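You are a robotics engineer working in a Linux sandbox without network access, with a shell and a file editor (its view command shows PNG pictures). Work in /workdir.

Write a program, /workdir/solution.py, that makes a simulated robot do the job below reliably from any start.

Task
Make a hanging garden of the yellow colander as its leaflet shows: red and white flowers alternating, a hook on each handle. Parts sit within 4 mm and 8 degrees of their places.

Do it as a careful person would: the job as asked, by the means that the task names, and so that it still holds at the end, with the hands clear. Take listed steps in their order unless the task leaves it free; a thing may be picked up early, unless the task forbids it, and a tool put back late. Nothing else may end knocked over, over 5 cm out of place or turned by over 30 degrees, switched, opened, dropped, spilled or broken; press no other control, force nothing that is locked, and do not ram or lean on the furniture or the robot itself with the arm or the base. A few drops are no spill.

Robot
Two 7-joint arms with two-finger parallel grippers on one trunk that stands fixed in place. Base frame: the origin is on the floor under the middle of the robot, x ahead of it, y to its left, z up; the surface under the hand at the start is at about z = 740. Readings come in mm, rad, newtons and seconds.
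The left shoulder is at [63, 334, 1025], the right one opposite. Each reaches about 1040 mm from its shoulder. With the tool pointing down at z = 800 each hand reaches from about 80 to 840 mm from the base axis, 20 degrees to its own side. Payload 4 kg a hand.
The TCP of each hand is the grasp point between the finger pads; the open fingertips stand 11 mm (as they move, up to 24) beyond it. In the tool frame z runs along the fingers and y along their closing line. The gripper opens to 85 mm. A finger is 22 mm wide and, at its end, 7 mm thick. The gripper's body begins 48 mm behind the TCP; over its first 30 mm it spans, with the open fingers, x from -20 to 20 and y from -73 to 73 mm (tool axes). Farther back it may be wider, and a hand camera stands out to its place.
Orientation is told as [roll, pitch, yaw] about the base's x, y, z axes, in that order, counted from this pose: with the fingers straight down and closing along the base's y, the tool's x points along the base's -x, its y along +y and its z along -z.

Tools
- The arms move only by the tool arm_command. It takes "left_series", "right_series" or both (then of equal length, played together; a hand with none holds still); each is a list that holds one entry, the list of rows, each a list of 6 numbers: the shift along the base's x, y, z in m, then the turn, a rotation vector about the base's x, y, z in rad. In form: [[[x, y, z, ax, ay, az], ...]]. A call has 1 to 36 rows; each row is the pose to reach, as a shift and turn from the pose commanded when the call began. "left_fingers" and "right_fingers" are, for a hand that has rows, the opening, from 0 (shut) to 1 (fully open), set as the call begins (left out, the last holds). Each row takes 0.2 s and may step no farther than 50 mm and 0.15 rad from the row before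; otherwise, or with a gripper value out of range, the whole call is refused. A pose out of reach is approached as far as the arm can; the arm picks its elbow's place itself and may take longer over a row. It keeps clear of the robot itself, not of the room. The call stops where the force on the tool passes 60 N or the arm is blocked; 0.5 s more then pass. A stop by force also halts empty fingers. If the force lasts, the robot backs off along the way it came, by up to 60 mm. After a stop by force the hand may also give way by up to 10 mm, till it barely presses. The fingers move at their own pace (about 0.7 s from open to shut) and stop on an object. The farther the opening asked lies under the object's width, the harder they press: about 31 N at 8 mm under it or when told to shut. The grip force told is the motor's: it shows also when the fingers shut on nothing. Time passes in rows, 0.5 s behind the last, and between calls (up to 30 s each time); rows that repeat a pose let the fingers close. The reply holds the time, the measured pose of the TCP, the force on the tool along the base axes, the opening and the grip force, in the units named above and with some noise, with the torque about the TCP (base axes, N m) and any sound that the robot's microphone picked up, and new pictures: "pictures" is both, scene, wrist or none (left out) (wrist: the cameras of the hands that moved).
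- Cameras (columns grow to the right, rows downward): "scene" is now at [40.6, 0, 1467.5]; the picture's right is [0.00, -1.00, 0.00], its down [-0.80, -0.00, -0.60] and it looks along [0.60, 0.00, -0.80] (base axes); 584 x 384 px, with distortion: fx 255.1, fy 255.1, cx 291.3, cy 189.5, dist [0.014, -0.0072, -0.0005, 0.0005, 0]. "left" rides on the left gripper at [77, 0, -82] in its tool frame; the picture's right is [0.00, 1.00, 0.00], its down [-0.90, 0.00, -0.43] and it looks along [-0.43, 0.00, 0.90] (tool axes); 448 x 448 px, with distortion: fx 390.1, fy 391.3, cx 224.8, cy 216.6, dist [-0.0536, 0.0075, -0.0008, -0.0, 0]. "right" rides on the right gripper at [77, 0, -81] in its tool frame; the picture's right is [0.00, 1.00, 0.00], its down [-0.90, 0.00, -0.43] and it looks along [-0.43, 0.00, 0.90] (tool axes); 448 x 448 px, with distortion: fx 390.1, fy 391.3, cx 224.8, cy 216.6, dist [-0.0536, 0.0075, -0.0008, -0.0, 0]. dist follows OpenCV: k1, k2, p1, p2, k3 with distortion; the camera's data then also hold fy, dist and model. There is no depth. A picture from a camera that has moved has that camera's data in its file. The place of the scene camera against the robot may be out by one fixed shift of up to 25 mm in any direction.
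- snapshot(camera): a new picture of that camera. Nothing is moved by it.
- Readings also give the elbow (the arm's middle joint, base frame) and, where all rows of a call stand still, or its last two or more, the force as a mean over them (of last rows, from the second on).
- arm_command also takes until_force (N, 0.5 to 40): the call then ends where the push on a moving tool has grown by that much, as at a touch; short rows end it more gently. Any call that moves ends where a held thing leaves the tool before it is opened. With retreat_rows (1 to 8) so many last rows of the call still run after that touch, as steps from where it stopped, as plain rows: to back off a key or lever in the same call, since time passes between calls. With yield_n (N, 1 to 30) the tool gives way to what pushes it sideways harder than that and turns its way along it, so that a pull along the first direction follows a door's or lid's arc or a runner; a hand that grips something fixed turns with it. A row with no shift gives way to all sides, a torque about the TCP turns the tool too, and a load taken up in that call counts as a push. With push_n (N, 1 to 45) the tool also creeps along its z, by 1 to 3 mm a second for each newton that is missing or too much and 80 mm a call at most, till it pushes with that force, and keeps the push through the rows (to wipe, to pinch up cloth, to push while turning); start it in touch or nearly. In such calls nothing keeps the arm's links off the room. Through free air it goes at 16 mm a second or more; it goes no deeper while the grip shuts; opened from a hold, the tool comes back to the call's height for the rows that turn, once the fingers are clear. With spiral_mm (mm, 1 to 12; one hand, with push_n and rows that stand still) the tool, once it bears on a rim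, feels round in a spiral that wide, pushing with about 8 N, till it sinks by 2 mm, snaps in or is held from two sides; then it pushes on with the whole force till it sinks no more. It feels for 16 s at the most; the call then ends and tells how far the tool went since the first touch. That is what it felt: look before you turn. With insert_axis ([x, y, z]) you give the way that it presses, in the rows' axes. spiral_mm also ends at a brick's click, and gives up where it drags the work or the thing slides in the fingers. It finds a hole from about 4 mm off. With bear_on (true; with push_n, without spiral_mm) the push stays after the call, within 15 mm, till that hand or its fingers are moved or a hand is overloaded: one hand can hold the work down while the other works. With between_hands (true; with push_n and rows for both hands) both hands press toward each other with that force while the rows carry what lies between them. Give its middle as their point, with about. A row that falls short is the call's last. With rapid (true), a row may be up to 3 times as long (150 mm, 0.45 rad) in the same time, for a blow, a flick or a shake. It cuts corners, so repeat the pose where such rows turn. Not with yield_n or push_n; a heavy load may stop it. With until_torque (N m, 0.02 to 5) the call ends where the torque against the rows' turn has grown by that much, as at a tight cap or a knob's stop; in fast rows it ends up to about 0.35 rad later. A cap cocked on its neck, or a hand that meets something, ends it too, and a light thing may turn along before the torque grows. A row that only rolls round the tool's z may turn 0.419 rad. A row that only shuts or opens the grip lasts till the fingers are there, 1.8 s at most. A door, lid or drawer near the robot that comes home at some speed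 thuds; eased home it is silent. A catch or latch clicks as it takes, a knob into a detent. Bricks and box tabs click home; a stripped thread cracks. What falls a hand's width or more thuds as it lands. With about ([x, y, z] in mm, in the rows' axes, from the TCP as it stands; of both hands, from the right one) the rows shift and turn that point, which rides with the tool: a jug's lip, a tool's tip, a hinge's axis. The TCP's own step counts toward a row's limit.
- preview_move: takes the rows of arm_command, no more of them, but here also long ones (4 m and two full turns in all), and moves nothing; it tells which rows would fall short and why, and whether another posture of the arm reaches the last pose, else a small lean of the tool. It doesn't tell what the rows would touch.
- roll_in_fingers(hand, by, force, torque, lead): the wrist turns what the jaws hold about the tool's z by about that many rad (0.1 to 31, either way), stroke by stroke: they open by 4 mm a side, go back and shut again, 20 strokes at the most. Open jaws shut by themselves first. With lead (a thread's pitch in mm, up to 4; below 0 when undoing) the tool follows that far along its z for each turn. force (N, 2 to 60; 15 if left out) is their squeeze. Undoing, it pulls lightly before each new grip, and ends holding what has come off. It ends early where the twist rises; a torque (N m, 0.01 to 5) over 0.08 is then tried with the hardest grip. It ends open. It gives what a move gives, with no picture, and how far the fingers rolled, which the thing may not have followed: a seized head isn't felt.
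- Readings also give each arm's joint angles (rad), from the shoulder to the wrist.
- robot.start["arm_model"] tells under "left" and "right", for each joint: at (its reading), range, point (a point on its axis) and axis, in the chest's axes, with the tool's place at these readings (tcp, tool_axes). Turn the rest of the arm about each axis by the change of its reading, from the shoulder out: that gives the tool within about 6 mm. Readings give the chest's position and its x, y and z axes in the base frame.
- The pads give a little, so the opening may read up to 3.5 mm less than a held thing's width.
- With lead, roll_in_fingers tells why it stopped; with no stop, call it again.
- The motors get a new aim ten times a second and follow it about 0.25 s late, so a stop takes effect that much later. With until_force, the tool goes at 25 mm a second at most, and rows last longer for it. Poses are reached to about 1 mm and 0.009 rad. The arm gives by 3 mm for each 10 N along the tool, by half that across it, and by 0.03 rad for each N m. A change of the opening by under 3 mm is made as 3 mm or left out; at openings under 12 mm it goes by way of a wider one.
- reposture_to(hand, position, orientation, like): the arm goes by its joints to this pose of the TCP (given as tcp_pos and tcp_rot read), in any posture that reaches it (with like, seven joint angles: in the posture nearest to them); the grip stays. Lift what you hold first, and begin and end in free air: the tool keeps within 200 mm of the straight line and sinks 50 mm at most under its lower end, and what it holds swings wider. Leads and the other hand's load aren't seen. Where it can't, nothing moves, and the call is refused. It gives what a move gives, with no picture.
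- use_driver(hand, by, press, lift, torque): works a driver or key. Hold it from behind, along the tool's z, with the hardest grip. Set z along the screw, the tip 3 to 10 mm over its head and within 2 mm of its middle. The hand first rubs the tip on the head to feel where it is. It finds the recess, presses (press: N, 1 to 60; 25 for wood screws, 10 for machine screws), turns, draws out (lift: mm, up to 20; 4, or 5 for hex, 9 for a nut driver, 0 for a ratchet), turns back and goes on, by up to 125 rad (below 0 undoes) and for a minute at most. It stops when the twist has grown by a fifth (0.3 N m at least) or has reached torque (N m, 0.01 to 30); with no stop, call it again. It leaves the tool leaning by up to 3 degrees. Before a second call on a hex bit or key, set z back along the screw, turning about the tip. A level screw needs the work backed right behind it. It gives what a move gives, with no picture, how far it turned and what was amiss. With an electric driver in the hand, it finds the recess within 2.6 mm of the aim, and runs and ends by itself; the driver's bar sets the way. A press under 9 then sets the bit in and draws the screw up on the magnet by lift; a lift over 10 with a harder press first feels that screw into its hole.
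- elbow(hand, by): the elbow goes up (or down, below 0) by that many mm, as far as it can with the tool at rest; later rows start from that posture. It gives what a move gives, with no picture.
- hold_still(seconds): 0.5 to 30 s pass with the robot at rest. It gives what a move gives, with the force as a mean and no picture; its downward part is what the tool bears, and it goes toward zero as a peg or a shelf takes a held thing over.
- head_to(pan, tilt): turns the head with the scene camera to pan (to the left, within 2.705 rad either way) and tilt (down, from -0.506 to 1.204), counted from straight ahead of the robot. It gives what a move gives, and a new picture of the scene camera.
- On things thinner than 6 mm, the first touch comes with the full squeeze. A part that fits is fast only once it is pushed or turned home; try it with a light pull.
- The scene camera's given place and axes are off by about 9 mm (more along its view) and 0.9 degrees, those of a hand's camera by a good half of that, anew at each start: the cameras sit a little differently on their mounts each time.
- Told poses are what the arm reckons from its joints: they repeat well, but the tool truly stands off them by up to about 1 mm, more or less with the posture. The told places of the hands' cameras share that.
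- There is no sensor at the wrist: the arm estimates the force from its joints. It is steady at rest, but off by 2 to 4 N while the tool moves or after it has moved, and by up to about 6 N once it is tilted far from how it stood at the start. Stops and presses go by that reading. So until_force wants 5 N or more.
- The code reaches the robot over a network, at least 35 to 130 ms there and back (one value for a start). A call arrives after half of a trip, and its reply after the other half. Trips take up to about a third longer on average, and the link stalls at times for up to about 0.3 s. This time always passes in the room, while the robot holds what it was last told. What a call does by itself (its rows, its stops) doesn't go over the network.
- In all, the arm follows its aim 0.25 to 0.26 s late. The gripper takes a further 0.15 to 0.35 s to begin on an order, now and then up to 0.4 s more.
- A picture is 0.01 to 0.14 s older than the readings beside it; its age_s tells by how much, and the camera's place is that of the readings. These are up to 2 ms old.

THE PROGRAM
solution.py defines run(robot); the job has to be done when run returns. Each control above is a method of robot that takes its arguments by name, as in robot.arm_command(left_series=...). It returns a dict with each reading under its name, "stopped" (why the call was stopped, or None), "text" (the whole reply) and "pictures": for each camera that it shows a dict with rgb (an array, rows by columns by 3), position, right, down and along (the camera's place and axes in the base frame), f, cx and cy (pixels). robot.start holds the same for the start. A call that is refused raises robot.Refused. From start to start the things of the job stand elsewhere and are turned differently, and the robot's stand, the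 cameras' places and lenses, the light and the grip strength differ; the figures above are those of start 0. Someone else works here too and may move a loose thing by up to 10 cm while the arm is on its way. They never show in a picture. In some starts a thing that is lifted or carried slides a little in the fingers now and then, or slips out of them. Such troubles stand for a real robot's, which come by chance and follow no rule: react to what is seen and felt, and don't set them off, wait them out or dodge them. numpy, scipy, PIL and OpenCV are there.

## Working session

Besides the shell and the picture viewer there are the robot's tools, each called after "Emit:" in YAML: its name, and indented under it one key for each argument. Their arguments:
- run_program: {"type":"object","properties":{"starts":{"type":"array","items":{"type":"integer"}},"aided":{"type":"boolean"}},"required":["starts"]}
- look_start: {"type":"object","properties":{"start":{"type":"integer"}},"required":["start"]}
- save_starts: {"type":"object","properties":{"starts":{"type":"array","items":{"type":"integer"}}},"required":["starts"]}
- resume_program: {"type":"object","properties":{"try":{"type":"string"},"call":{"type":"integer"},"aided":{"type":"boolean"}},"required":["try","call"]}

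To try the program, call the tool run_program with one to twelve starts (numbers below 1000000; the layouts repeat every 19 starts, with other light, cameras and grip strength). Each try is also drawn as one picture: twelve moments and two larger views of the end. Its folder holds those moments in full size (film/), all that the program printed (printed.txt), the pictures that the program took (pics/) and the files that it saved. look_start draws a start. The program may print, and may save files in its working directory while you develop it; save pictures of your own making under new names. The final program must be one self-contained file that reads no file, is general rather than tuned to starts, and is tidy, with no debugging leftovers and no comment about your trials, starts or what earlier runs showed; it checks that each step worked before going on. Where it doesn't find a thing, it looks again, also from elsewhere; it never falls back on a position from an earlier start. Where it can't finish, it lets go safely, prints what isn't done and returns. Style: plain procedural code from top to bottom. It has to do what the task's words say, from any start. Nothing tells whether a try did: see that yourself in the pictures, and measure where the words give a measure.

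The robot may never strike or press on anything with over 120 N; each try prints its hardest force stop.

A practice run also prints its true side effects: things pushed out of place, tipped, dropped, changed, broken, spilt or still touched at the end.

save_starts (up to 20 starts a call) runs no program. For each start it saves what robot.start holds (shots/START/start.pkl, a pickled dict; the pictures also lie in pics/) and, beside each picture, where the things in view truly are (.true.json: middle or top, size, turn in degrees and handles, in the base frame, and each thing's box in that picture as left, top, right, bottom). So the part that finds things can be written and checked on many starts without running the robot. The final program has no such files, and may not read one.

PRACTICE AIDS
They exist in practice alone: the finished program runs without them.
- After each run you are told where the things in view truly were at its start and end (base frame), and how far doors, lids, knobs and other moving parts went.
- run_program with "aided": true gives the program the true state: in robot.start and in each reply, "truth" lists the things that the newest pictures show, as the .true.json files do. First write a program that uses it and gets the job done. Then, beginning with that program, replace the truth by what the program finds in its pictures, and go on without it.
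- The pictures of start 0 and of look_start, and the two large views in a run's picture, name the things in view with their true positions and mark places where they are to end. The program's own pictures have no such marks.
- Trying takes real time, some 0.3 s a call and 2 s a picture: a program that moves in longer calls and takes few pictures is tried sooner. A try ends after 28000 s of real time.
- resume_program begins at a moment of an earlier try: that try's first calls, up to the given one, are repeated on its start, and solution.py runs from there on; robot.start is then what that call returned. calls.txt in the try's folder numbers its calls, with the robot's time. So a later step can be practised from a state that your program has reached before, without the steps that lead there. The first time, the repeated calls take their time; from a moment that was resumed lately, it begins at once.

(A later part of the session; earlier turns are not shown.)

View /workdir/v/sv.png

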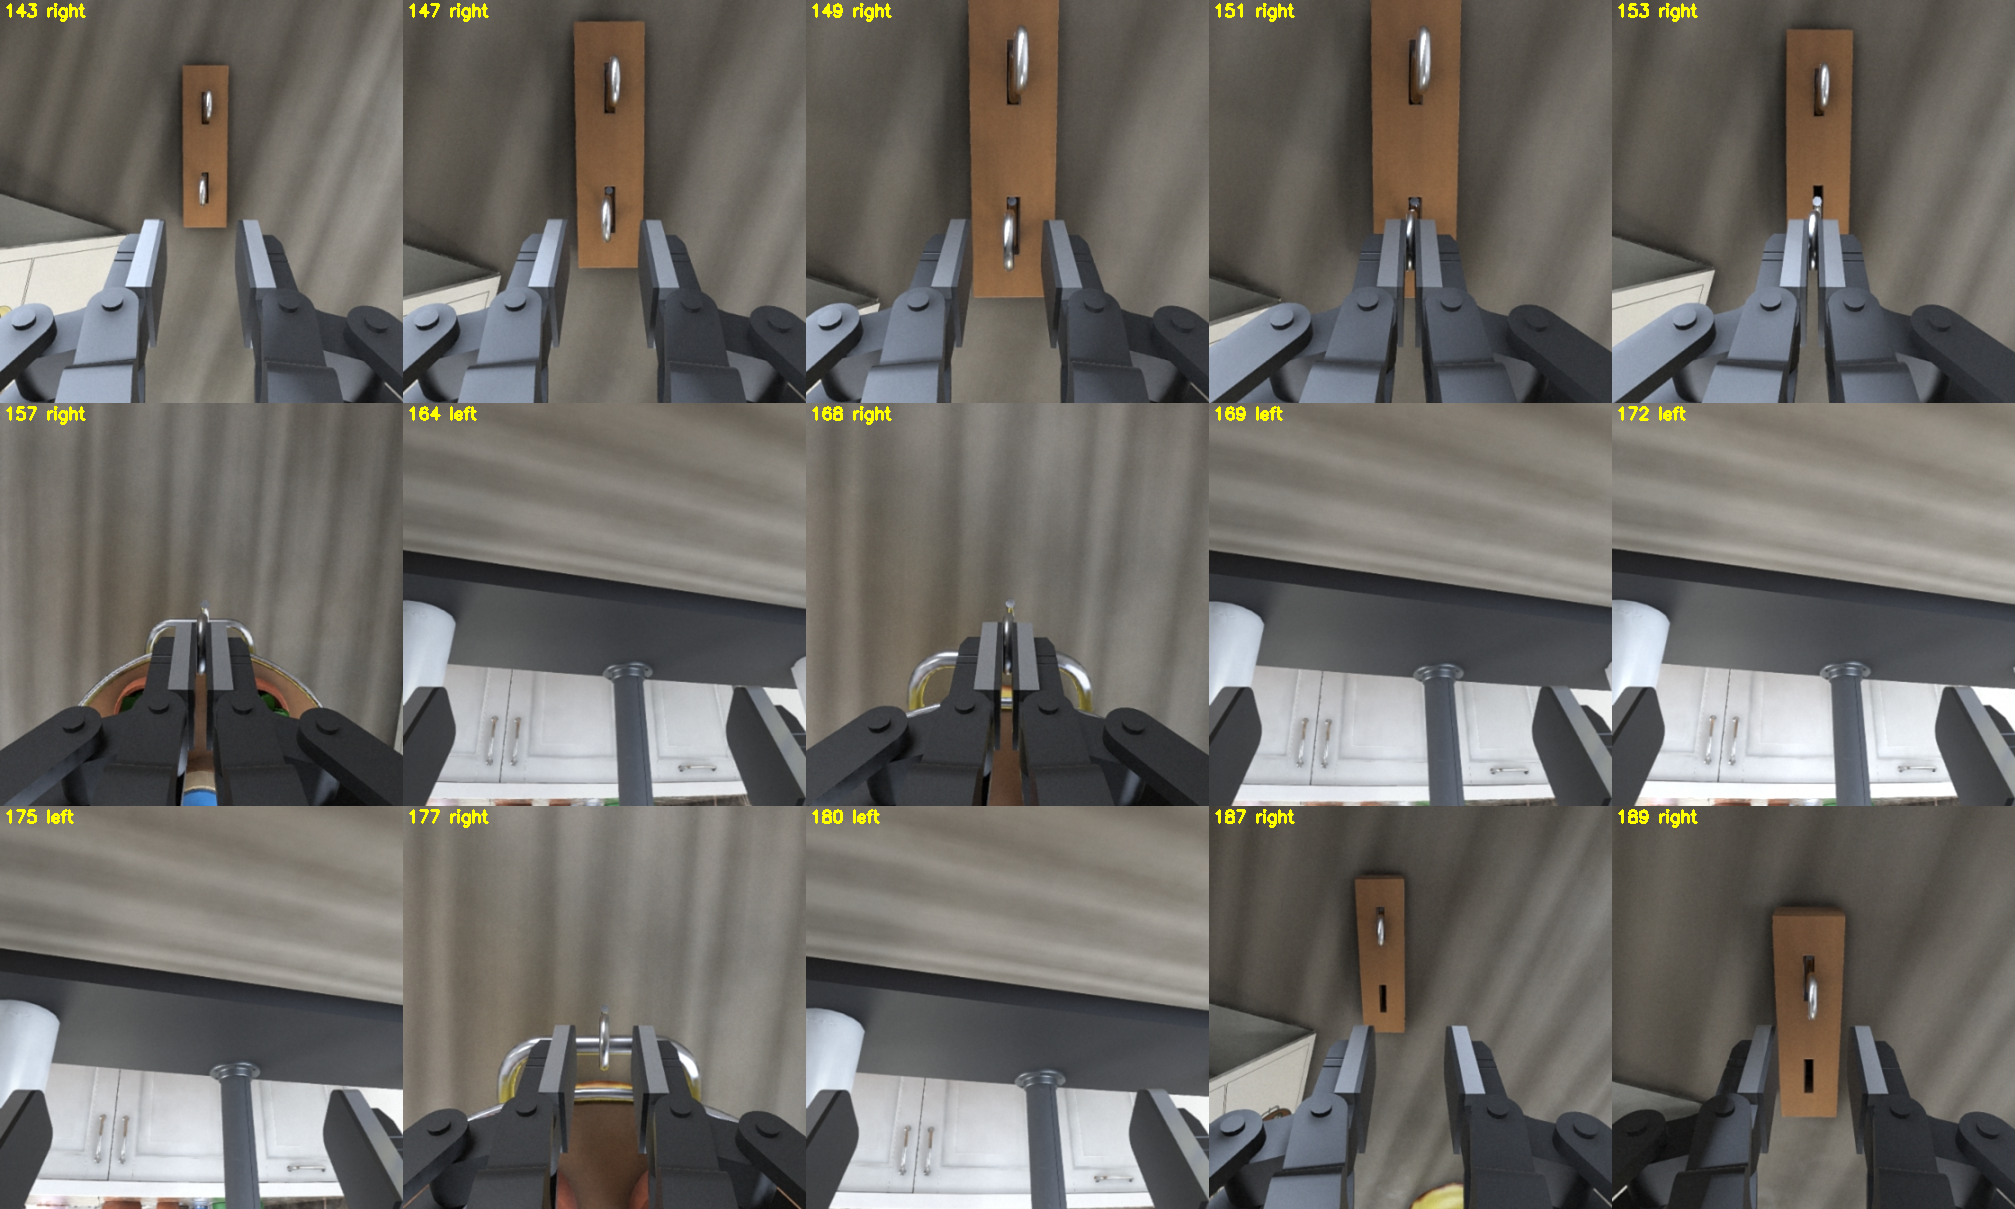

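```bash
cd /workdir; ls; ls dev runs; cat dev/a_motion.py; cat dev/b_camera.py
```

```text
ba1.pkl
ba1.py
ba2.pkl
ba2.py
cache.pkl
dev
geo.py
ld.py
lg.py
me.py
me2.py
me3.py
mont.py
pics
runs
shots
solution.py
start0
sv.py
tr.py
v
dev:
a_motion.py
b_camera.py
c_colander.py
m0.py
r1.py
rec.py
t_collect.py
x0.py
x1.py

runs:
002_start1
003_start0
004_start3
005_start0
006_start0
007_start0
008_start0
010_start16
010_start21
011_start100
011_start101
011_start102
011_start103
011_start104
011_start95
011_start96
011_start97
011_start98
011_start99
012_start111
012_start115
013_start105
013_start106
013_start107
013_start108
013_start109
013_start110
013_start112
013_start113
013_start130
013_start134
"""Build the hanging garden in the yellow colander, in the order of its leaflet.

Lengths are in mm and angles in rad, in the robot's base frame. A hand's attitude is a heading (the
side that its camera is on) and a lean (how far the fingers point that way instead of straight
down), so the closing line is always level.
"""
from types import SimpleNamespace

import cv2
import numpy as np
from scipy import ndimage
from scipy.optimize import least_squares
from scipy.spatial import cKDTree
from scipy.spatial.transform import Rotation

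UP = np.array([0.0, 0.0, 1.0])
SHOULDER = {"left": np.array([60.0, 330.0, 1025.0]), "right": np.array([60.0, -330.0, 1025.0])}
UPPER_ARM, FOREARM, WRIST_BACK = 420.8, 314.4, 309.5
MIN_REACH, MAX_REACH = 280.0, 724.0
CAMERA_AT = np.array([77.0, 0.0, -82.0])
CAMERA_ALONG = np.array([-0.43, 0.0, 0.903])
LOOK_DOWN = 0.44

rig = SimpleNamespace()


# ---------------------------------------------------------------- moving the arms

def wrap(angle, period=2 * np.pi):
    return (angle + period / 2) % period - period / 2


def level(angle):
    return np.array([np.cos(angle), np.sin(angle), 0.0])


def bearing(vector):
    return np.arctan2(vector[1], vector[0])


def turn(angle):
    return np.array([level(angle), level(angle + np.pi / 2), UP]).T


def apart(a, b):
    return np.hypot(a[0] - b[0], a[1] - b[1])


def tool_axes(heading, lean):
    ahead = level(heading)
    return np.array([ahead * np.cos(lean) + UP * np.sin(lean), level(heading - np.pi / 2),
                     ahead * np.sin(lean) - UP * np.cos(lean)]).T


def outward(hand, point):
    return bearing(np.asarray(point)[:2] - SHOULDER[hand][:2])


def unwound(hand, point, heading):
    """The heading that the wrist reaches without turning the camera past the shoulder."""
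    return outward(hand, point) + wrap(heading - outward(hand, point))


def tool_frame(hand):
    axes = Rotation.from_euler("xyz", rig.reading[hand + "_tcp_rot"]).as_matrix() @ np.diag([-1.0, 1.0, -1.0])
    return np.array(rig.reading[hand + "_tcp_pos"], float), axes


def tool_pose(hand):
    pos, axes = tool_frame(hand)
    return pos, unwound(hand, pos, np.arctan2(axes[0, 1], -axes[1, 1])), np.arctan2(axes[2, 0], -axes[2, 2])


def wrist_from_shoulder(hand, pos, heading, lean):
    return pos - WRIST_BACK * tool_axes(heading, lean)[:, 2] - SHOULDER[hand]


def within_reach(hand, pos, heading, lean):
    """The point itself, or the nearest one at that height that the arm reaches."""
    wrist = wrist_from_shoulder(hand, pos, heading, lean)
    limits = np.sqrt(np.maximum(np.array([MIN_REACH, MAX_REACH]) ** 2 - wrist[2] ** 2, 1.0))
    return pos + np.append(wrist[:2], 0.0) * (np.clip(1.0, *limits / np.hypot(*wrist[:2])) - 1)


def elbow_up(hand, pos, heading, lean):
    """Joint angles for a pose with the elbow right above the line from shoulder to wrist."""
    wrist = wrist_from_shoulder(hand, pos, heading, lean)
    span = np.linalg.norm(wrist)
    bend = np.arccos(np.clip((span ** 2 - UPPER_ARM ** 2 - FOREARM ** 2) / (2 * UPPER_ARM * FOREARM), -1, 1))
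    slant = np.arccos(wrist[2] / span) - np.arctan2(FOREARM * np.sin(bend), UPPER_ARM + FOREARM * np.cos(bend))
    forearm = Rotation.from_euler("ZY", [bearing(wrist), slant + bend]).as_matrix()
    tool = forearm.T @ tool_axes(heading, lean) @ turn(np.pi)
    twist = wrap(bearing(tool[:, 2]), np.pi)
    tool = turn(-twist) @ tool
    side = np.sign(SHOULDER[hand][1])
    return np.array([-side * bearing(wrist), slant, 0.0, bend, side * twist, np.arctan2(tool[0, 2], tool[2, 2]),
                     side * np.arctan2(tool[1, 0], tool[1, 1])])


def command(hand, rows, opening=None, **options):
    options[hand + "_series"] = [np.array(rows, float).tolist()]
    if opening is not None:
        options[hand + "_fingers"] = float(np.clip(opening / 85, 0, 1))
    rig.reading = rig.robot.arm_command(**options)
    return rig.reading["stopped"]


def move(hand, pos, heading=None, lean=None, opening=None, step=36.0, settle=1, **options):
    """Go straight to a pose. Returns why the move was stopped, or None."""
    pos0, heading0, lean0 = tool_pose(hand)
    pos = np.asarray(pos, float)
    heading = heading0 if heading is None else unwound(hand, pos, heading)
    lean = lean0 if lean is None else lean
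    swing = np.hypot(heading - heading0, lean - lean0)
    count = int(max(1, np.ceil(np.linalg.norm(pos - pos0) / step), np.ceil(swing / 0.11)))
    if count > 22:
        middle = (heading + heading0) / 2, (lean + lean0) / 2
        return (move(hand, within_reach(hand, (pos + pos0) / 2, *middle), *middle, opening, step, 0, **options)
                or move(hand, pos, heading, lean, None, step, settle, **options))
    axes0 = tool_frame(hand)[1]
    rows = []
    for share in list(np.arange(1, count + 1) / count) + [1.0] * settle:
        attitude = heading0 + (heading - heading0) * share, lean0 + (lean - lean0) * share
        point = within_reach(hand, pos0 + (pos - pos0) * share, *attitude) if share < 1 else pos
        rows.append([*(point - pos0) / 1000, *Rotation.from_matrix(tool_axes(*attitude) @ axes0.T).as_rotvec()])
    return command(hand, rows, opening, **options)


def move_exactly(hand, pos, heading, lean, **options):
    stopped = move(hand, pos, heading, lean, **options)
    for _ in range(2):
        if not stopped and np.linalg.norm(tool_frame(hand)[0] - pos) > 0.7:
            stopped = move(hand, pos, heading, lean)
    return stopped


def set_fingers(hand, opening):
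    command(hand, np.zeros((5, 6)), opening)
    return rig.reading[hand + "_opening"]


def rise(hand, height, **options):
    pos, heading, lean = tool_pose(hand)
    if pos[2] < height - 2:
        return move(hand, within_reach(hand, np.array([pos[0], pos[1], height]), heading, lean), **options)
    return None


def swing(hand, pos, heading, lean):
    """Go to a pose through free air by the joints, which keeps the elbow from wandering."""
    angles = Rotation.from_matrix(tool_axes(heading, lean) @ np.diag([-1.0, 1.0, -1.0])).as_euler("xyz")
    try:
        rig.reading = rig.robot.reposture_to(hand=hand, position=pos.tolist(), orientation=angles.tolist(),
                                             like=elbow_up(hand, pos, heading, lean).tolist())
    except rig.robot.Refused as e:
        print('REFUSED',e)
        return move(hand, pos, heading, lean)
    return rig.reading["stopped"]


def travel(hand, pos, heading, lean, height):
    """Go up to a safe height and across to above a point."""
    goal = within_reach(hand, np.array([pos[0], pos[1], max(height, pos[2])]), heading, lean)
    return rise(hand, height, settle=0) or swing(hand, goal, heading, lean)


def park(hand):
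    side = np.sign(SHOULDER[hand][1])
    travel(hand, np.array([400.0, side * 400.0, 1100.0]), 0.0, 0.0, rig.table + 300)


def view(hand, target, distance, spin=0.0, lean=LOOK_DOWN):
    """Take a picture of a point from above with an empty hand."""
    heading = outward(hand, target) + spin
    pos = target - tool_axes(heading, lean) @ (CAMERA_AT + CAMERA_ALONG * distance)
    pos = within_reach(hand, pos, heading, lean)
    if travel(hand, pos, heading, lean, min(pos[2], rig.table + 260)):
        raise RuntimeError("the %s arm was stopped on its way" % hand)
    return snapshot(hand)



# ---------------------------------------------------------------- cameras

def camera_of(picture, mount):
    """A picture with its camera's place, corrected by the measured error of the mount."""
    axes = Rotation.from_matrix(np.array([picture["right"], picture["down"], picture["along"]]).T).as_matrix()
    lens = np.array([[picture["f"], 0, picture["cx"]], [0, picture["fy"], picture["cy"]], [0, 0, 1.0]])
    return SimpleNamespace(at=picture["position"] + axes @ mount[:3], lens=lens, picture=picture,
                           axes=axes @ Rotation.from_rotvec(mount[3:]).as_matrix(),
                           dist=np.array(picture["dist"], float), rgb=picture["rgb"])


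def snapshot(hand):
    return develop(rig.robot.snapshot(camera=hand)["pictures"][hand], hand)


def develop(picture, hand):
    """A hand camera's picture with its brightness, its tint against the table's grey, and its edges."""
    cam = camera_of(picture, rig.mount[hand])
    smooth = cv2.GaussianBlur(cam.rgb.astype(np.float32), (0, 0), 1.0) + 8
    cam.bright = smooth.mean(2)
    cam.tint = (np.log(smooth[..., [0, 2]] / smooth[..., [1]]) - rig.grey[hand]).astype(np.float32)
    dx, dy = (cv2.Sobel(np.sqrt(smooth), -1, *order) * 100 for order in ((1, 0), (0, 1)))
    on_edge = cv2.Canny(dx.astype(np.int16), dy.astype(np.int16), 110, 170, L2gradient=True) > 0
    doubled = on_edge * np.minimum(np.hypot(dx, dy).max(2) / 300, 1) * np.exp(1j * np.angle(((dx + 1j * dy) ** 2).sum(2)))
    cam.edges = np.dstack([doubled.real, doubled.imag]).astype(np.float32)
    return cam


def project(cam, points):
    local = (np.asarray(points, float) - cam.at) @ cam.axes
    x, y = np.moveaxis(np.clip(local[..., :2] / np.maximum(local[..., 2:], 1.0), -1.6, 1.6), -1, 0)
    k1, k2, p1, p2, k3 = cam.dist
    r2 = x * x + y * y
    gain = 1 + r2 * (k1 + r2 * (k2 + r2 * k3))
    bent = np.stack([x * gain + 2 * p1 * x * y + p2 * (r2 + 2 * x * x),
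                     y * gain + 2 * p2 * x * y + p1 * (r2 + 2 * y * y)], -1)
    return bent * np.diag(cam.lens)[:2] + cam.lens[:2, 2]


def unproject(cam, pixels, height):
    """Where the rays of pixels reach a height."""
    flat = cv2.undistortPoints(np.asarray(pixels, float).reshape(-1, 1, 2), cam.lens, cam.dist).reshape(-1, 2)
    rays = np.c_[flat, np.ones(len(flat))] @ cam.axes.T
    return cam.at + rays * ((height - cam.at[2]) / np.minimum(rays[:, 2], -0.05))[:, None]


def sample(image, pixels):
    count = pixels.size // 2
    grid = np.resize(pixels.astype(np.float32), (count // 1024 + 1, 1024, 2))
    values = cv2.remap(image.astype(np.float32), grid, None, cv2.INTER_LINEAR, borderMode=cv2.BORDER_CONSTANT)
    return values.reshape(grid.size // 2, -1)[:count].reshape(pixels.shape[:-1] + image.shape[2:])


def blobs(mask, least=1):
    """Masks of the connected parts of a mask, the largest first."""
    count, labels, stats, _ = cv2.connectedComponentsWithStats(mask.astype(np.uint8))
    order = sorted(range(1, count), key=lambda i: -stats[i, 4])
    return [labels == i for i in order if stats[i, 4] >= least]


def middle_of(mask):
    return np.argwhere(mask).mean(0)[::-1]


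def ring(radius, height, centre=(0.0, 0.0), count=24):
    angles = np.arange(count) * 2 * np.pi / count
    return np.c_[centre[0] + radius * np.cos(angles), centre[1] + radius * np.sin(angles), np.full(count, height)]


def lines(corners, count=12):
    return np.array([np.linspace(a, b, count + 2)[1:-1] for a, b in zip(corners, corners[1:])])


def lattice(*ranges):
    return np.stack(np.meshgrid(*ranges, indexing="ij"), -1).reshape(-1, len(ranges))


def posed(curves, places, turns):
    """Copies of some curves at several places, each turned by its rotation vector."""
    turned = curves.reshape(-1, 3) @ Rotation.from_rotvec(turns).as_matrix().transpose(0, 2, 1)
    return (turned + places[:, None]).reshape((-1,) + curves.shape)


def agreement(cam, curves, slack):
    """For each set of curves, the share that runs along edges of the picture, give or take some mm."""
    pixels = project(cam, curves)
    blur = max(0.8, slack * cam.lens[0, 0] / np.linalg.norm(curves.reshape(-1, 3).mean(0) - cam.at))
    field = cv2.GaussianBlur(cam.edges, (0, 0), blur) * blur * 2.3
    field /= np.maximum(1, np.linalg.norm(field, axis=2, keepdims=True))
    dx, dy = np.moveaxis(np.gradient(pixels, axis=-2), -1, 0)
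    seen = sample(field, pixels)
    return ((seen[..., 0] * (dy * dy - dx * dx) - seen[..., 1] * 2 * dx * dy) / (dx * dx + dy * dy + 1e-9)).mean((-1, -2))


def fit_edges(cams, curves_at, start, steps, slack):
    """Search ever finer grids of parameters for the curves that lie best on the pictures' edges."""
    best, offsets = np.array(start, float), lattice(*[np.arange(-2, 3)] * len(start)) * steps
    while True:
        scores = np.mean([agreement(cam, curves_at(best + offsets), max(slack, 0.45)) for cam in cams], 0)
        best = best + offsets[scores.argmax()]
        if slack < 0.15:
            return best, scores.max()
        offsets, slack = offsets * 0.55, slack * 0.55
```

```bash
cd /workdir; cat dev/c_colander.py; cat dev/t_collect.py; cat dev/rec.py; cat ld.py tr.py lg.py sv.py mont.py
```

```text
# ---------------------------------------------------------------- the colander, and the hand cameras' mounts

def drain_holes():
    """The holes of the colander, with x along its handles and z from the table."""
    half = [(72.2, 6.5, 51.4), (75.3, 17.6, 55.7), (81.8, 6.4, 60.5), (81.7, 23.9, 63.8), (88.3, 12.7, 68.8),
            (89.9, 23.9, 74.0), (95.3, 6.4, 77.8), (97.3, 17.6, 83.5), (101.6, 6.5, 89.3)]
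    cluster = np.array([(89.2, 0.0, 68.8)] + [(x, side * y, z) for x, y, z in half for side in (1, -1)])
    bottom = ([np.zeros(3)] + [12.8 * level(k * np.pi / 3) for k in range(6)]
              + [25.3 * level(0.258 + k * np.pi / 6) for k in range(12)])
    return np.vstack([np.array(bottom) + 29.6 * UP] + [cluster @ turn(0.151 + k * np.pi / 3).T for k in range(6)])


def dark_dots(cam):
    bright = cv2.GaussianBlur(cam.rgb[..., :2].astype(np.float32).mean(2), (0, 0), 0.8)
    around = cv2.morphologyEx(bright, cv2.MORPH_CLOSE, cv2.getStructuringElement(cv2.MORPH_ELLIPSE, (19, 19)))
    depth = (around - bright) / np.maximum(around, 50)
    count, labels, stats, _ = cv2.connectedComponentsWithStats(((depth > 0.18) & (around > 70)).astype(np.uint8))
    dots = [i for i in range(1, count) if 4 <= stats[i, 4] <= 220 and max(stats[i, 2:4]) <= 18
            and stats[i, 4] > 0.45 * stats[i, 2] * stats[i, 3]]
    return np.array(ndimage.center_of_mass(np.clip(depth - 0.12, 0, 0.25), labels, dots)).reshape(-1, 2)[:, ::-1]


def vote_for_colander(cam, dots, holes):
    """The place and yaw at which most drain holes fall on dark dots."""
    best, cell = (0, None), 2.5
    for foot in rig.table + np.arange(-24, 25, 8):
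        seen = np.array([unproject(cam, dots, foot + z)[:, :2] for z in holes[:, 2]])
        for yaw in np.arange(0, np.pi / 3, 0.03):
            origins = (seen - (holes @ turn(yaw).T)[:, None, :2]).reshape(-1, 2)
            corner = np.median(seen[0], axis=0) - 40 * cell
            cells = np.clip((origins - corner) // cell, -4, 83).astype(int) + 4
            votes = np.bincount(cells @ [88, 1], minlength=88 * 88).reshape(88, 88)[1:-1, 1:-1]
            votes = cv2.GaussianBlur(votes.astype(np.float32), (0, 0), 0.8)
            if votes.max() > best[0]:
                peak = corner + (np.array(np.unravel_index(votes.argmax(), votes.shape)) - 2.5) * cell
                best = (votes.max(), np.array([*peak, foot, 0.0, 0.0, yaw]))
    return best[1]


def spot_colander():
    """Rough place of the largest yellow thing in the head camera."""
    for pan, tilt in ((0.0, 0.95), (0.4, 0.85), (-0.4, 0.85)):
        cam = camera_of(rig.robot.head_to(pan=pan, tilt=tilt)["pictures"]["scene"], np.zeros(6))
        red, green, blue = np.moveaxis(cam.rgb.astype(float), -1, 0)
        yellow = (green > 1.35 * blue + 12) & (green > 0.78 * red) & (red > 0.85 * green)
        for blob in blobs(yellow, least=800)[:1]:
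            return unproject(cam, [middle_of(blob)], rig.table + 105)[0] - 105 * UP
    raise RuntimeError("the colander was not found")


def fit_drain_holes(cams, mount, free_mount):
    """Fit the colander's pose, and if asked the camera's mount, to its holes. None if they disagree."""
    holes = drain_holes()
    pairs, start = [], None
    for cam in cams:
        dots = dark_dots(cam)
        if len(dots) < 50:
            continue
        pose = vote_for_colander(cam, dots, holes)
        start = pose[[0, 1, 2, 5]] if start is None else start
        pose[5] = start[3] + wrap(pose[5] - start[3], np.pi / 3)
        for limit in (7.0, 4.0, 2.5, 1.5):
            def pixels_at(p):
                return project(cam, holes @ Rotation.from_euler("xyz", p[3:]).as_matrix().T + p[:3])
            gaps, nearest = cKDTree(dots).query(pixels_at(pose))
            good = gaps < limit
            if good.sum() >= 20:
                pose = least_squares(lambda p: (pixels_at(p)[good] - dots[nearest[good]]).ravel(), pose,
                                     loss="soft_l1", x_scale="jac").x
        if good.sum() >= 50:
            pairs.append((cam.picture, holes[good], dots[nearest[good]]))
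    if len(pairs) < (4 if free_mount else 1):
        return None

    def misses(p):
        return np.concatenate([(project(camera_of(picture, p[4:] if free_mount else mount),
                                        points @ turn(p[3]).T + p[:3]) - dots).ravel()
                               for picture, points, dots in pairs])

    fit = least_squares(misses, np.append(start, mount) if free_mount else start, x_scale="jac")
    if fit.fun.std() > 1.5:
        return None
    return fit.x[:3], fit.x[3], fit.x[4:], fit.fun.std(), [len(p[1]) for p in pairs]


def run(robot):
    rig.robot,rig.reading,rig.table=robot,robot.start,740.0
    rig.mount={k:np.zeros(6) for k in ('left','right','scene')}
    park('left');park('right')
    c=spot_colander();print(c)
    for hand,sg in (('right',-1),('left',1)):
        cams=[view(hand,c+30*UP,d,s*sg,l) for d,s,l in ((400,0,0.44),(290,-1.4,0.44),(270,-0.5,0.05),(290,0,0.8),(270,0.6,0.1),(290,1.5,0.44))]
        print(hand,fit_drain_holes(cams,np.zeros(6),True) is not None)
        S=((430,-70,0,.44),(760,-70,0,.5),(780,-340,0,.55),(780,-560,-0.9,.85),(440,-580,-1.5,.85),(430,-330,0,.44)) if sg<0 else ((470,150,0,.44),(780,170,0,.5),(780,470,0,.55),(470,480,0,.44))
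        for x,y,h,l in S:
            t=np.array([x,y,740.])
            view(hand,t,520,h-outward(hand,t),l)
            pass
        if sg>0:
            t=np.array([880,c[1]*0.7,850.])
            view(hand,t,560,-outward(hand,t),0.9)
        park(hand)


# ---- development recorder
import pickle as _pk, traceback as _tb
class _Rec:
    def __init__(s,robot):
        s._r=robot; s.start=robot.start; s.Refused=robot.Refused; s.log=[('start',{},robot.start)]
    def __getattr__(s,n):
        f=getattr(s._r,n)
        def g(**k):
            r=f(**k); s.log.append((n,k,r)); return r
        return g
_run=run
def run(robot):
    global REC
    REC=_Rec(robot)
    try: _run(REC)
    except Exception: print(_tb.format_exc())
    finally: _pk.dump(REC.log,open('log.pkl','wb'))
import sys,glob
from lg import *
np.set_printoptions(precision=2,suppress=True,linewidth=200)
for f in sorted(glob.glob('/workdir/dev/[a-n]_*.py')): exec(compile(open(f).read(),f,'exec'))
rig.table=740.
rig.mount={};rig.grey={}
def grey_of(P):
    im=np.vstack([p['rgb'][:290:4,::4].reshape(-1,3) for p in P]).astype(float)+8
    uv=np.log(im[:,[0,2]]/im[:,[1]]); return np.median(uv[(np.abs(uv).max(1)<0.35)&(im.max(1)<230)],0)
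_D=None
def cams_of(s,h):
    global _D
    if _D is None: _D=pickle.load(open('/workdir/cache.pkl','rb'))
    if h not in _D[s]: return []
    d=_D[s][h]; rig.mount[h]=d['mount']; rig.grey[h]=grey_of(d['P'][:6])
    return [develop(p,h) for p in d['P']]
STARTS=[95,96,97,98,99,100,101,102,103,104,105,106,107,108,109,110,130,112,113,134]
def draw(im,cam,curves,col=(0,255,255),k=1):
    for q in project(cam,curves).reshape(-1,2): cv2.circle(im,tuple(int(round((v+.5)*k-.5)) for v in q),1,col,-1)
def big(cam,k=1): return cv2.resize(cam.rgb[:,:,::-1].copy(),None,fx=k,fy=k,interpolation=cv2.INTER_CUBIC)
import json,glob,numpy as np
def truth(s):
    T=[]
    for d in glob.glob('/workdir/shots/*'):
        if int(d.split('/')[-1])%19!=s%19: continue
        for f in glob.glob(d+'/pics/*.true.json'):
            for t in json.load(open(f))['things']:
                if not any(u['name']==t['name'] and np.hypot(u['centre'][0]-t['centre'][0],u['centre'][1]-t['centre'][1])<15 for u in T): T.append(t)
    return T
if __name__=='__main__':
    names={}
    for s in range(19):
        T=truth(s)
        for t in T: names.setdefault(t['name'],[]).append(t['centre']+[t['yaw']])
        g=lambda n:[(int(t['centre'][0]),int(t['centre'][1])) for t in T if n in t['name']]
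        print(s,len(T),'col',g('colander'),'disc',g('cork'),'pad',g('pad'),'cup',g('clay watering'),'st',g('stopper'),'hk',g('hook'),'lf',g('leaf'),len(g('pot'))-1,len(g('flower')))
    for n,v in names.items(): v=np.array(v); print(n,len(v),v.min(0),v.max(0))
import pickle,glob,numpy as np,cv2
from mont import montage
def load(n):
    d=glob.glob(f'/workdir/runs/{n:03d}_*')[0] if isinstance(n,int) else n
    return pickle.load(open(d+'/log.pkl','rb'))
def pics(log):
    return [(i,c,p,r) for i,(n,k,r) in enumerate(log) for c,p in r.get('pictures',{}).items()]
def bgr(p): return p['rgb'][:,:,::-1].copy()
import sys
from lg import *
log=load(sys.argv[1]); P=pics(log)
print(len(P),[(i,c) for i,c,p,r in P])
a,b=int(sys.argv[2]),int(sys.argv[3])
cv2.imwrite('v/sv.png',montage([bgr(p) for i,c,p,r in P[a:b]],int(sys.argv[4]),float(sys.argv[5]),[f'{i} {c}' for i,c,p,r in P[a:b]]))
import sys,cv2,numpy as np
def montage(ims,cols,scale=1,labels=None):
    ims=[cv2.resize(i,None,fx=scale,fy=scale,interpolation=cv2.INTER_CUBIC if scale>1 else cv2.INTER_AREA) if scale!=1 else i.copy() for i in ims]
    h=max(i.shape[0] for i in ims);w=max(i.shape[1] for i in ims)
    rows=(len(ims)+cols-1)//cols
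    M=np.zeros((rows*h,cols*w,3),np.uint8)
    for k,i in enumerate(ims):
        if labels: cv2.putText(i,str(labels[k]),(4,16),0,0.55,(0,255,255),2)
        M[k//cols*h:k//cols*h+i.shape[0],k%cols*w:k%cols*w+i.shape[1]]=i
    return M
if __name__=='__main__':
    out=sys.argv[1];cols=int(sys.argv[2]);sc=float(sys.argv[3]);fs=sys.argv[4:]
    cv2.imwrite(out,montage([cv2.imread(f) for f in fs],cols,sc,[f.split('/')[-1][:-4] for f in fs]))
```

```bash
cd /workdir; cat dev/r1.py; echo ------; cat dev/x1.py | head -120; ls runs/005_start0 runs/005_start0/pics | head -80; cat runs/005_start0/printed.txt | head -40
```

```text
def ext(w): return 11+np.sqrt(57**2-(w/2-5)**2)-42.9
def tcp_at(xy,foot,g,low,w,h,t):
    d=(g-low-11*abs(np.sin(t)))/np.cos(t)
    return np.array([*xy,foot+g])+axes(h,t)[:,2]*(d-ext(w))
UP=np.array([0,0,1.])
def inreach(hand,p,h,t):
    p=np.array(p,float);w=p-309.5*axes(h,t)[:,2]-SH[hand];m=np.sqrt(722**2-w[2]**2);d=np.hypot(*w[:2])
    if d>m: p[:2]-=w[:2]*(1-m/d)
    return p
def travel(hand,p,h,t,z,**k):
    q,h0,t0=state(hand)
    if q[2]<z: go(hand,inreach(hand,[q[0],q[1],z],h0,t0),still=0)
    go(hand,inreach(hand,[p[0],p[1],max(z,p[2])],h,t),h,t,**k)
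def job(hand,name,xy,g,low,w,opn,cl,h,t,xy2,foot2,h2,zs,hov):
    p=tcp_at(xy,740,g,low,w,h,t)
    travel(hand,p,h,t,zs,grip=opn);snap(hand)
    fine(hand,p+UP*50,h,t);snap(hand)
    go(hand,p,h,t,step=10,until_force=8);rep(hand,p,name+' at')
    grip(hand,cl,5);snap(hand)
    go(hand,p+UP*60,h,t,step=15);rep(hand,None,'lifted');snap(hand)
    p=tcp_at(xy2,foot2,g,low,w,h2,t)
    travel(hand,p,h2,t,zs);snap(hand)
    fine(hand,p+UP*hov,h2,t);rep(hand,p,'hover');snap(hand)
    go(hand,p-UP*3,h2,t,step=4,until_force=6);rep(hand,p,'down');snap(hand)
    grip(hand,opn,4)
    go(hand,p+UP*hov,h2,t,step=15);snap(hand)
    print([(x['name'],x['centre'],x['yaw'],x['tilt'],x['foot_top_z']) for x in snap(hand)['truth'] if np.hypot(x['centre'][0]-xy2[0],x['centre'][1]-xy2[1])<20 and name in x['name']])
C=np.array([559.5,18.8]);Y=np.radians(-88.05)
def hole(k): a=Y+np.pi/6+k*np.pi/3;return C+77.5*np.array([np.cos(a),np.sin(a)])
def park(hand):
    sg=1 if hand=='left' else -1
    travel(hand,[400,sg*380,1080],0,0,1030,grip=85)
------
def view(h,target,R,d,fing=None):
    al=R@np.array([-0.43,0,0.9]); cam=np.array(target)-al*d
    p=cam-R@np.array([77,0,-81])
    r=goto(h,p,R,fing=fing,pictures='wrist')
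    rep(h,p)
def rep(h,p):
    r=st.r
    print(h,np.round(p),np.round(np.array(r[h+'_tcp_pos'])-p,1),'elb',r[h+'_elbow'],r[h+'_joint angles'])
def go(h,p,R,**k):
    goto(h,p,R,**k); rep(h,np.array(p))
runs/005_start0:
calls.txt
film
film.png
log.pkl
pics
printed.txt
solution.py

runs/005_start0/pics:
000_left.json
000_left.png
000_right.json
000_right.png
000_scene.json
000_scene.png
004_right.json
004_right.png
005_right.json
005_right.png
006_right.json
006_right.png
008_right.json
008_right.png
009_right.json
009_right.png
010_right.json
010_right.png
011_right.json
011_right.png
013_right.json
013_right.png
016_right.json
016_right.png
017_right.json
017_right.png
020_right.json
020_right.png
022_right.json
022_right.png
023_right.json
023_right.png
027_right.json
027_right.png
029_right.json
029_right.png
033_right.json
033_right.png
034_right.json
034_right.png
038_left.json
038_left.png
039_left.json
039_left.png
040_left.json
040_left.png
042_left.json
042_left.png
043_left.json
043_left.png
046_left.json
046_left.png
047_left.json
047_left.png
049_left.json
049_left.png
053_left.json
053_left.png
054_left.json
054_left.png
058_left.json
058_left.png
059_left.json
059_left.png
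060_left.json
060_left.png
062_left.json
062_left.png
063_left.json
063_left.png
left [ 400  400 1100] [0.1 0.6 0.1] elb [127.9, 555.2, 1373.9] [-1.223, 0.607, -1.749, 1.569, 0.595, 1.67, 2.648]
right [ 450 -100 1050] [-0.4  0.3 -0.4] elb [279.0, -361.1, 1382.9] [-0.099, 0.565, -1.098, 1.386, 0.499, 1.489, 2.171]
right [556.  19. 937.] [0.7 0.  0.5] elb [411.8, -219.0, 1227.0] [0.328, 1.08, -0.904, 0.672, 0.616, 1.73, 2.288]
right [568.  10. 936.] [-1.   0.1 -0.2] elb [412.1, -280.1, 1250.0] [0.162, 1.018, -0.876, 0.859, 0.419, 1.501, 1.576]
right [560.   7. 936.] [ 0.7 -1.2  0.1] elb [355.0, -309.9, 1324.2] [0.091, 0.789, -0.723, 1.274, 0.283, 1.042, 0.824]
right [540.   0. 934.] [ 0.2  0.1 -0.3] elb [264.9, -270.0, 1386.9] [0.312, 0.539, -0.379, 1.642, 0.236, 0.607, -0.033]
right [532.  19. 934.] [0.2 0.3 0.7] elb [215.9, -166.9, 1380.0] [0.831, 0.565, 0.084, 1.538, 0.328, 0.777, -0.969]
right [579.  19. 936.] [-1.   0.9 -0.9] elb [309.1, -169.0, 1323.1] [0.593, 0.782, -0.058, 1.049, 0.106, 1.23, -0.66]
right [525.  19. 863.] [ 0.5 -1.   1.2] elb [229.0, -141.0, 1360.0] [0.862, 0.646, 0.086, 1.689, 0.529, 0.552, -1.223]
right [561.  52. 973.] [-0.6  0.1 -0.9] elb [361.0, -222.9, 1299.0] [0.363, 0.869, -0.66, 0.899, 0.421, 1.419, 0.684]
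right [ 450 -200 1050] [1.5 0.2 0. ] elb [195.1, -370.0, 1420.8] [-0.239, 0.353, -0.782, 1.525, 0.248, 1.37, 0.979]
right [ 355. -351.  905.] [-0.9  0.6 -0.2] elb [126.8, -480.1, 1412.1] [-1.107, 0.412, -0.84, 2.133, -0.115, 0.829, 1.922]
right [ 356. -326.  862.] [-0.3 -1.1  0.2] elb [179.9, -386.9, 1424.1] [-0.4, 0.33, -0.504, 2.234, 0.271, 0.641, 1.236]
right [ 356 -250 1000] [-0.2  0.8  0.2] elb [160.1, -324.1, 1434.0] [0.127, 0.248, -0.564, 1.857, 0.435, 1.37, 0.695]
right [ 358. -267.  862.] [ 0.2 -1.  -0.8] elb [285.0, -255.1, 1372.0] [0.346, 0.606, -0.442, 2.025, 0.714, 1.176, 0.272]
right [ 400 -200 1000] [0.2 0.7 1.5] elb [153.0, -351.8, 1435.0] [-0.164, 0.239, -0.651, 1.791, 0.161, 1.161, 1.011]
right [ 401. -211.  825.] [-0.5 -0.1 -0.9] elb [270.9, -465.0, 1363.0] [-0.541, 0.646, -0.738, 2.175, 0.035, 0.419, 1.431]
right [ 402. -185.  835.] [ 0.7 -0.7  0.2] elb [258.1, -278.9, 1392.8] [0.278, 0.511, -0.257, 2.004, 0.316, 0.719, 0.785]
right [ 500 -300 1000] [-0.5  0.6  0. ] elb [209.0, -359.1, 1417.0] [-0.152, 0.374, -0.316, 1.569, 0.129, 1.215, 1.358]
right [ 650 -300 1000] [ 0.8  0.3 -1.3] elb [339.0, -324.1, 1340.0] [0.04, 0.726, -0.017, 0.944, 0.01, 1.473, 0.286]
right [ 719. -321.  851.] [-0.1  0.5  2. ] elb [342.2, -389.1, 1332.2] [-0.187, 0.756, -0.192, 1.557, -0.14, 0.37, 0.504]
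right [ 736. -315.  840.] [-0.4 -1.2 -0.5] elb [395.0, -342.9, 1280.1] [-0.024, 0.922, -0.024, 1.101, -0.059, 0.932, 0.354]
right [ 650 -300 1000] [-0.5  0.7 -0.3] elb [341.9, -355.1, 1335.9] [-0.07, 0.742, -0.288, 0.942, 0.199, 1.482, 1.384]
right [ 650 -300 1000] [0.5 0.4 0.5] elb [361.0, -420.8, 1304.0] [-0.271, 0.857, -0.864, 0.92, 0.611, 1.58, 3.063]
right [ 740. -314.  859.] [ 0.  -0.5  0.1] elb [401.9, -450.9, 1239.1] [-0.319, 1.047, -0.81, 1.031, 0.721, 1.117, 3.054]
right [ 707. -324.  865.] [ 0.1  1.1 -0.5] elb [339.0, -513.9, 1280.9] [-0.56, 0.929, -0.927, 1.525, 0.988, 0.668, 2.766]
right [ 600 -300 1050] [-0.4 -1.1  0.1] elb [317.0, -435.9, 1340.6] [-0.363, 0.733, -0.97, 1.04, 0.588, 1.621, 2.712]
right [ 400 -300 1100] [-0.6 -0.4 -1.1] elb [106.1, -411.0, 1435.0] [-0.951, 0.237, -1.279, 1.593, 0.227, 1.48, 2.801]
left [437. 331. 946.] [ 0.3 -0.5 -0.3] elb [278.0, 543.1, 1314.9] [-0.738, 0.824, -1.351, 1.67, 0.693, 1.494, 2.409]
left [450. 337. 946.] [-0.4  0.7  0.2] elb [179.0, 521.1, 1380.0] [-0.976, 0.578, -1.082, 1.815, 0.239, 1.021, 1.382]
left [424. 331. 944.] [ 0.4 -1.1 -0. ] elb [76.1, 351.9, 1444.9] [-0.688, 0.072, -0.712, 2.276, 0.133, 0.412, -0.119]
left [451. 293. 842.] [-0.1  1.  -0.2] elb [311.1, 372.0, 1360.0] [-0.141, 0.66, -0.668, 1.909, 0.801, 1.021, 0.548]
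left [456. 337. 813.] [-0.6 -1.   0.4] elb [290.0, 513.7, 1326.2] [-0.648, 0.787, -0.956, 1.983, 0.874, 0.845, 1.543]
left [ 600  331 1000] [0.2 1.3 0.1] elb [331.0, 495.1, 1300.9] [-0.517, 0.869, -1.225, 1.171, 0.805, 1.583, 2.606]
left [751. 377. 814.] [ 0.5 -1.4 -0.6] elb [428.9, 482.1, 1159.9] [-0.368, 1.257, -1.052, 0.834, 1.025, 1.34, 2.794]
left [793. 306. 822.] [-0.4  0.8  0.2] elb [399.0, 472.2, 1230.0] [-0.377, 1.072, -0.84, 1.407, 1.466, 0.635, 2.079]
left [835. 300. 853.] [-0.3 -0.5 -0.1] elb [401.0, 456.0, 1237.1] [-0.333, 1.054, -0.777, 1.377, 1.639, 0.534, 1.909]
left [ 650  331 1000] [0.3 0.3 0.7] elb [355.0, 443.1, 1303.2] [-0.34, 0.86, -0.904, 0.932, 0.637, 1.58, 1.204]
left [ 700  331 1000] [0.4 0.9 0.5] elb [267.0, 407.9, 1381.9] [-0.332, 0.562, -0.536, 1.454, 0.468, 0.724, -0.347]
left [786. 306. 817.] [ 0.2 -0.4 -1.2] elb [388.9, 364.0, 1285.2] [-0.086, 0.906, -0.22, 1.44, 0.684, 0.264, -0.611]
```

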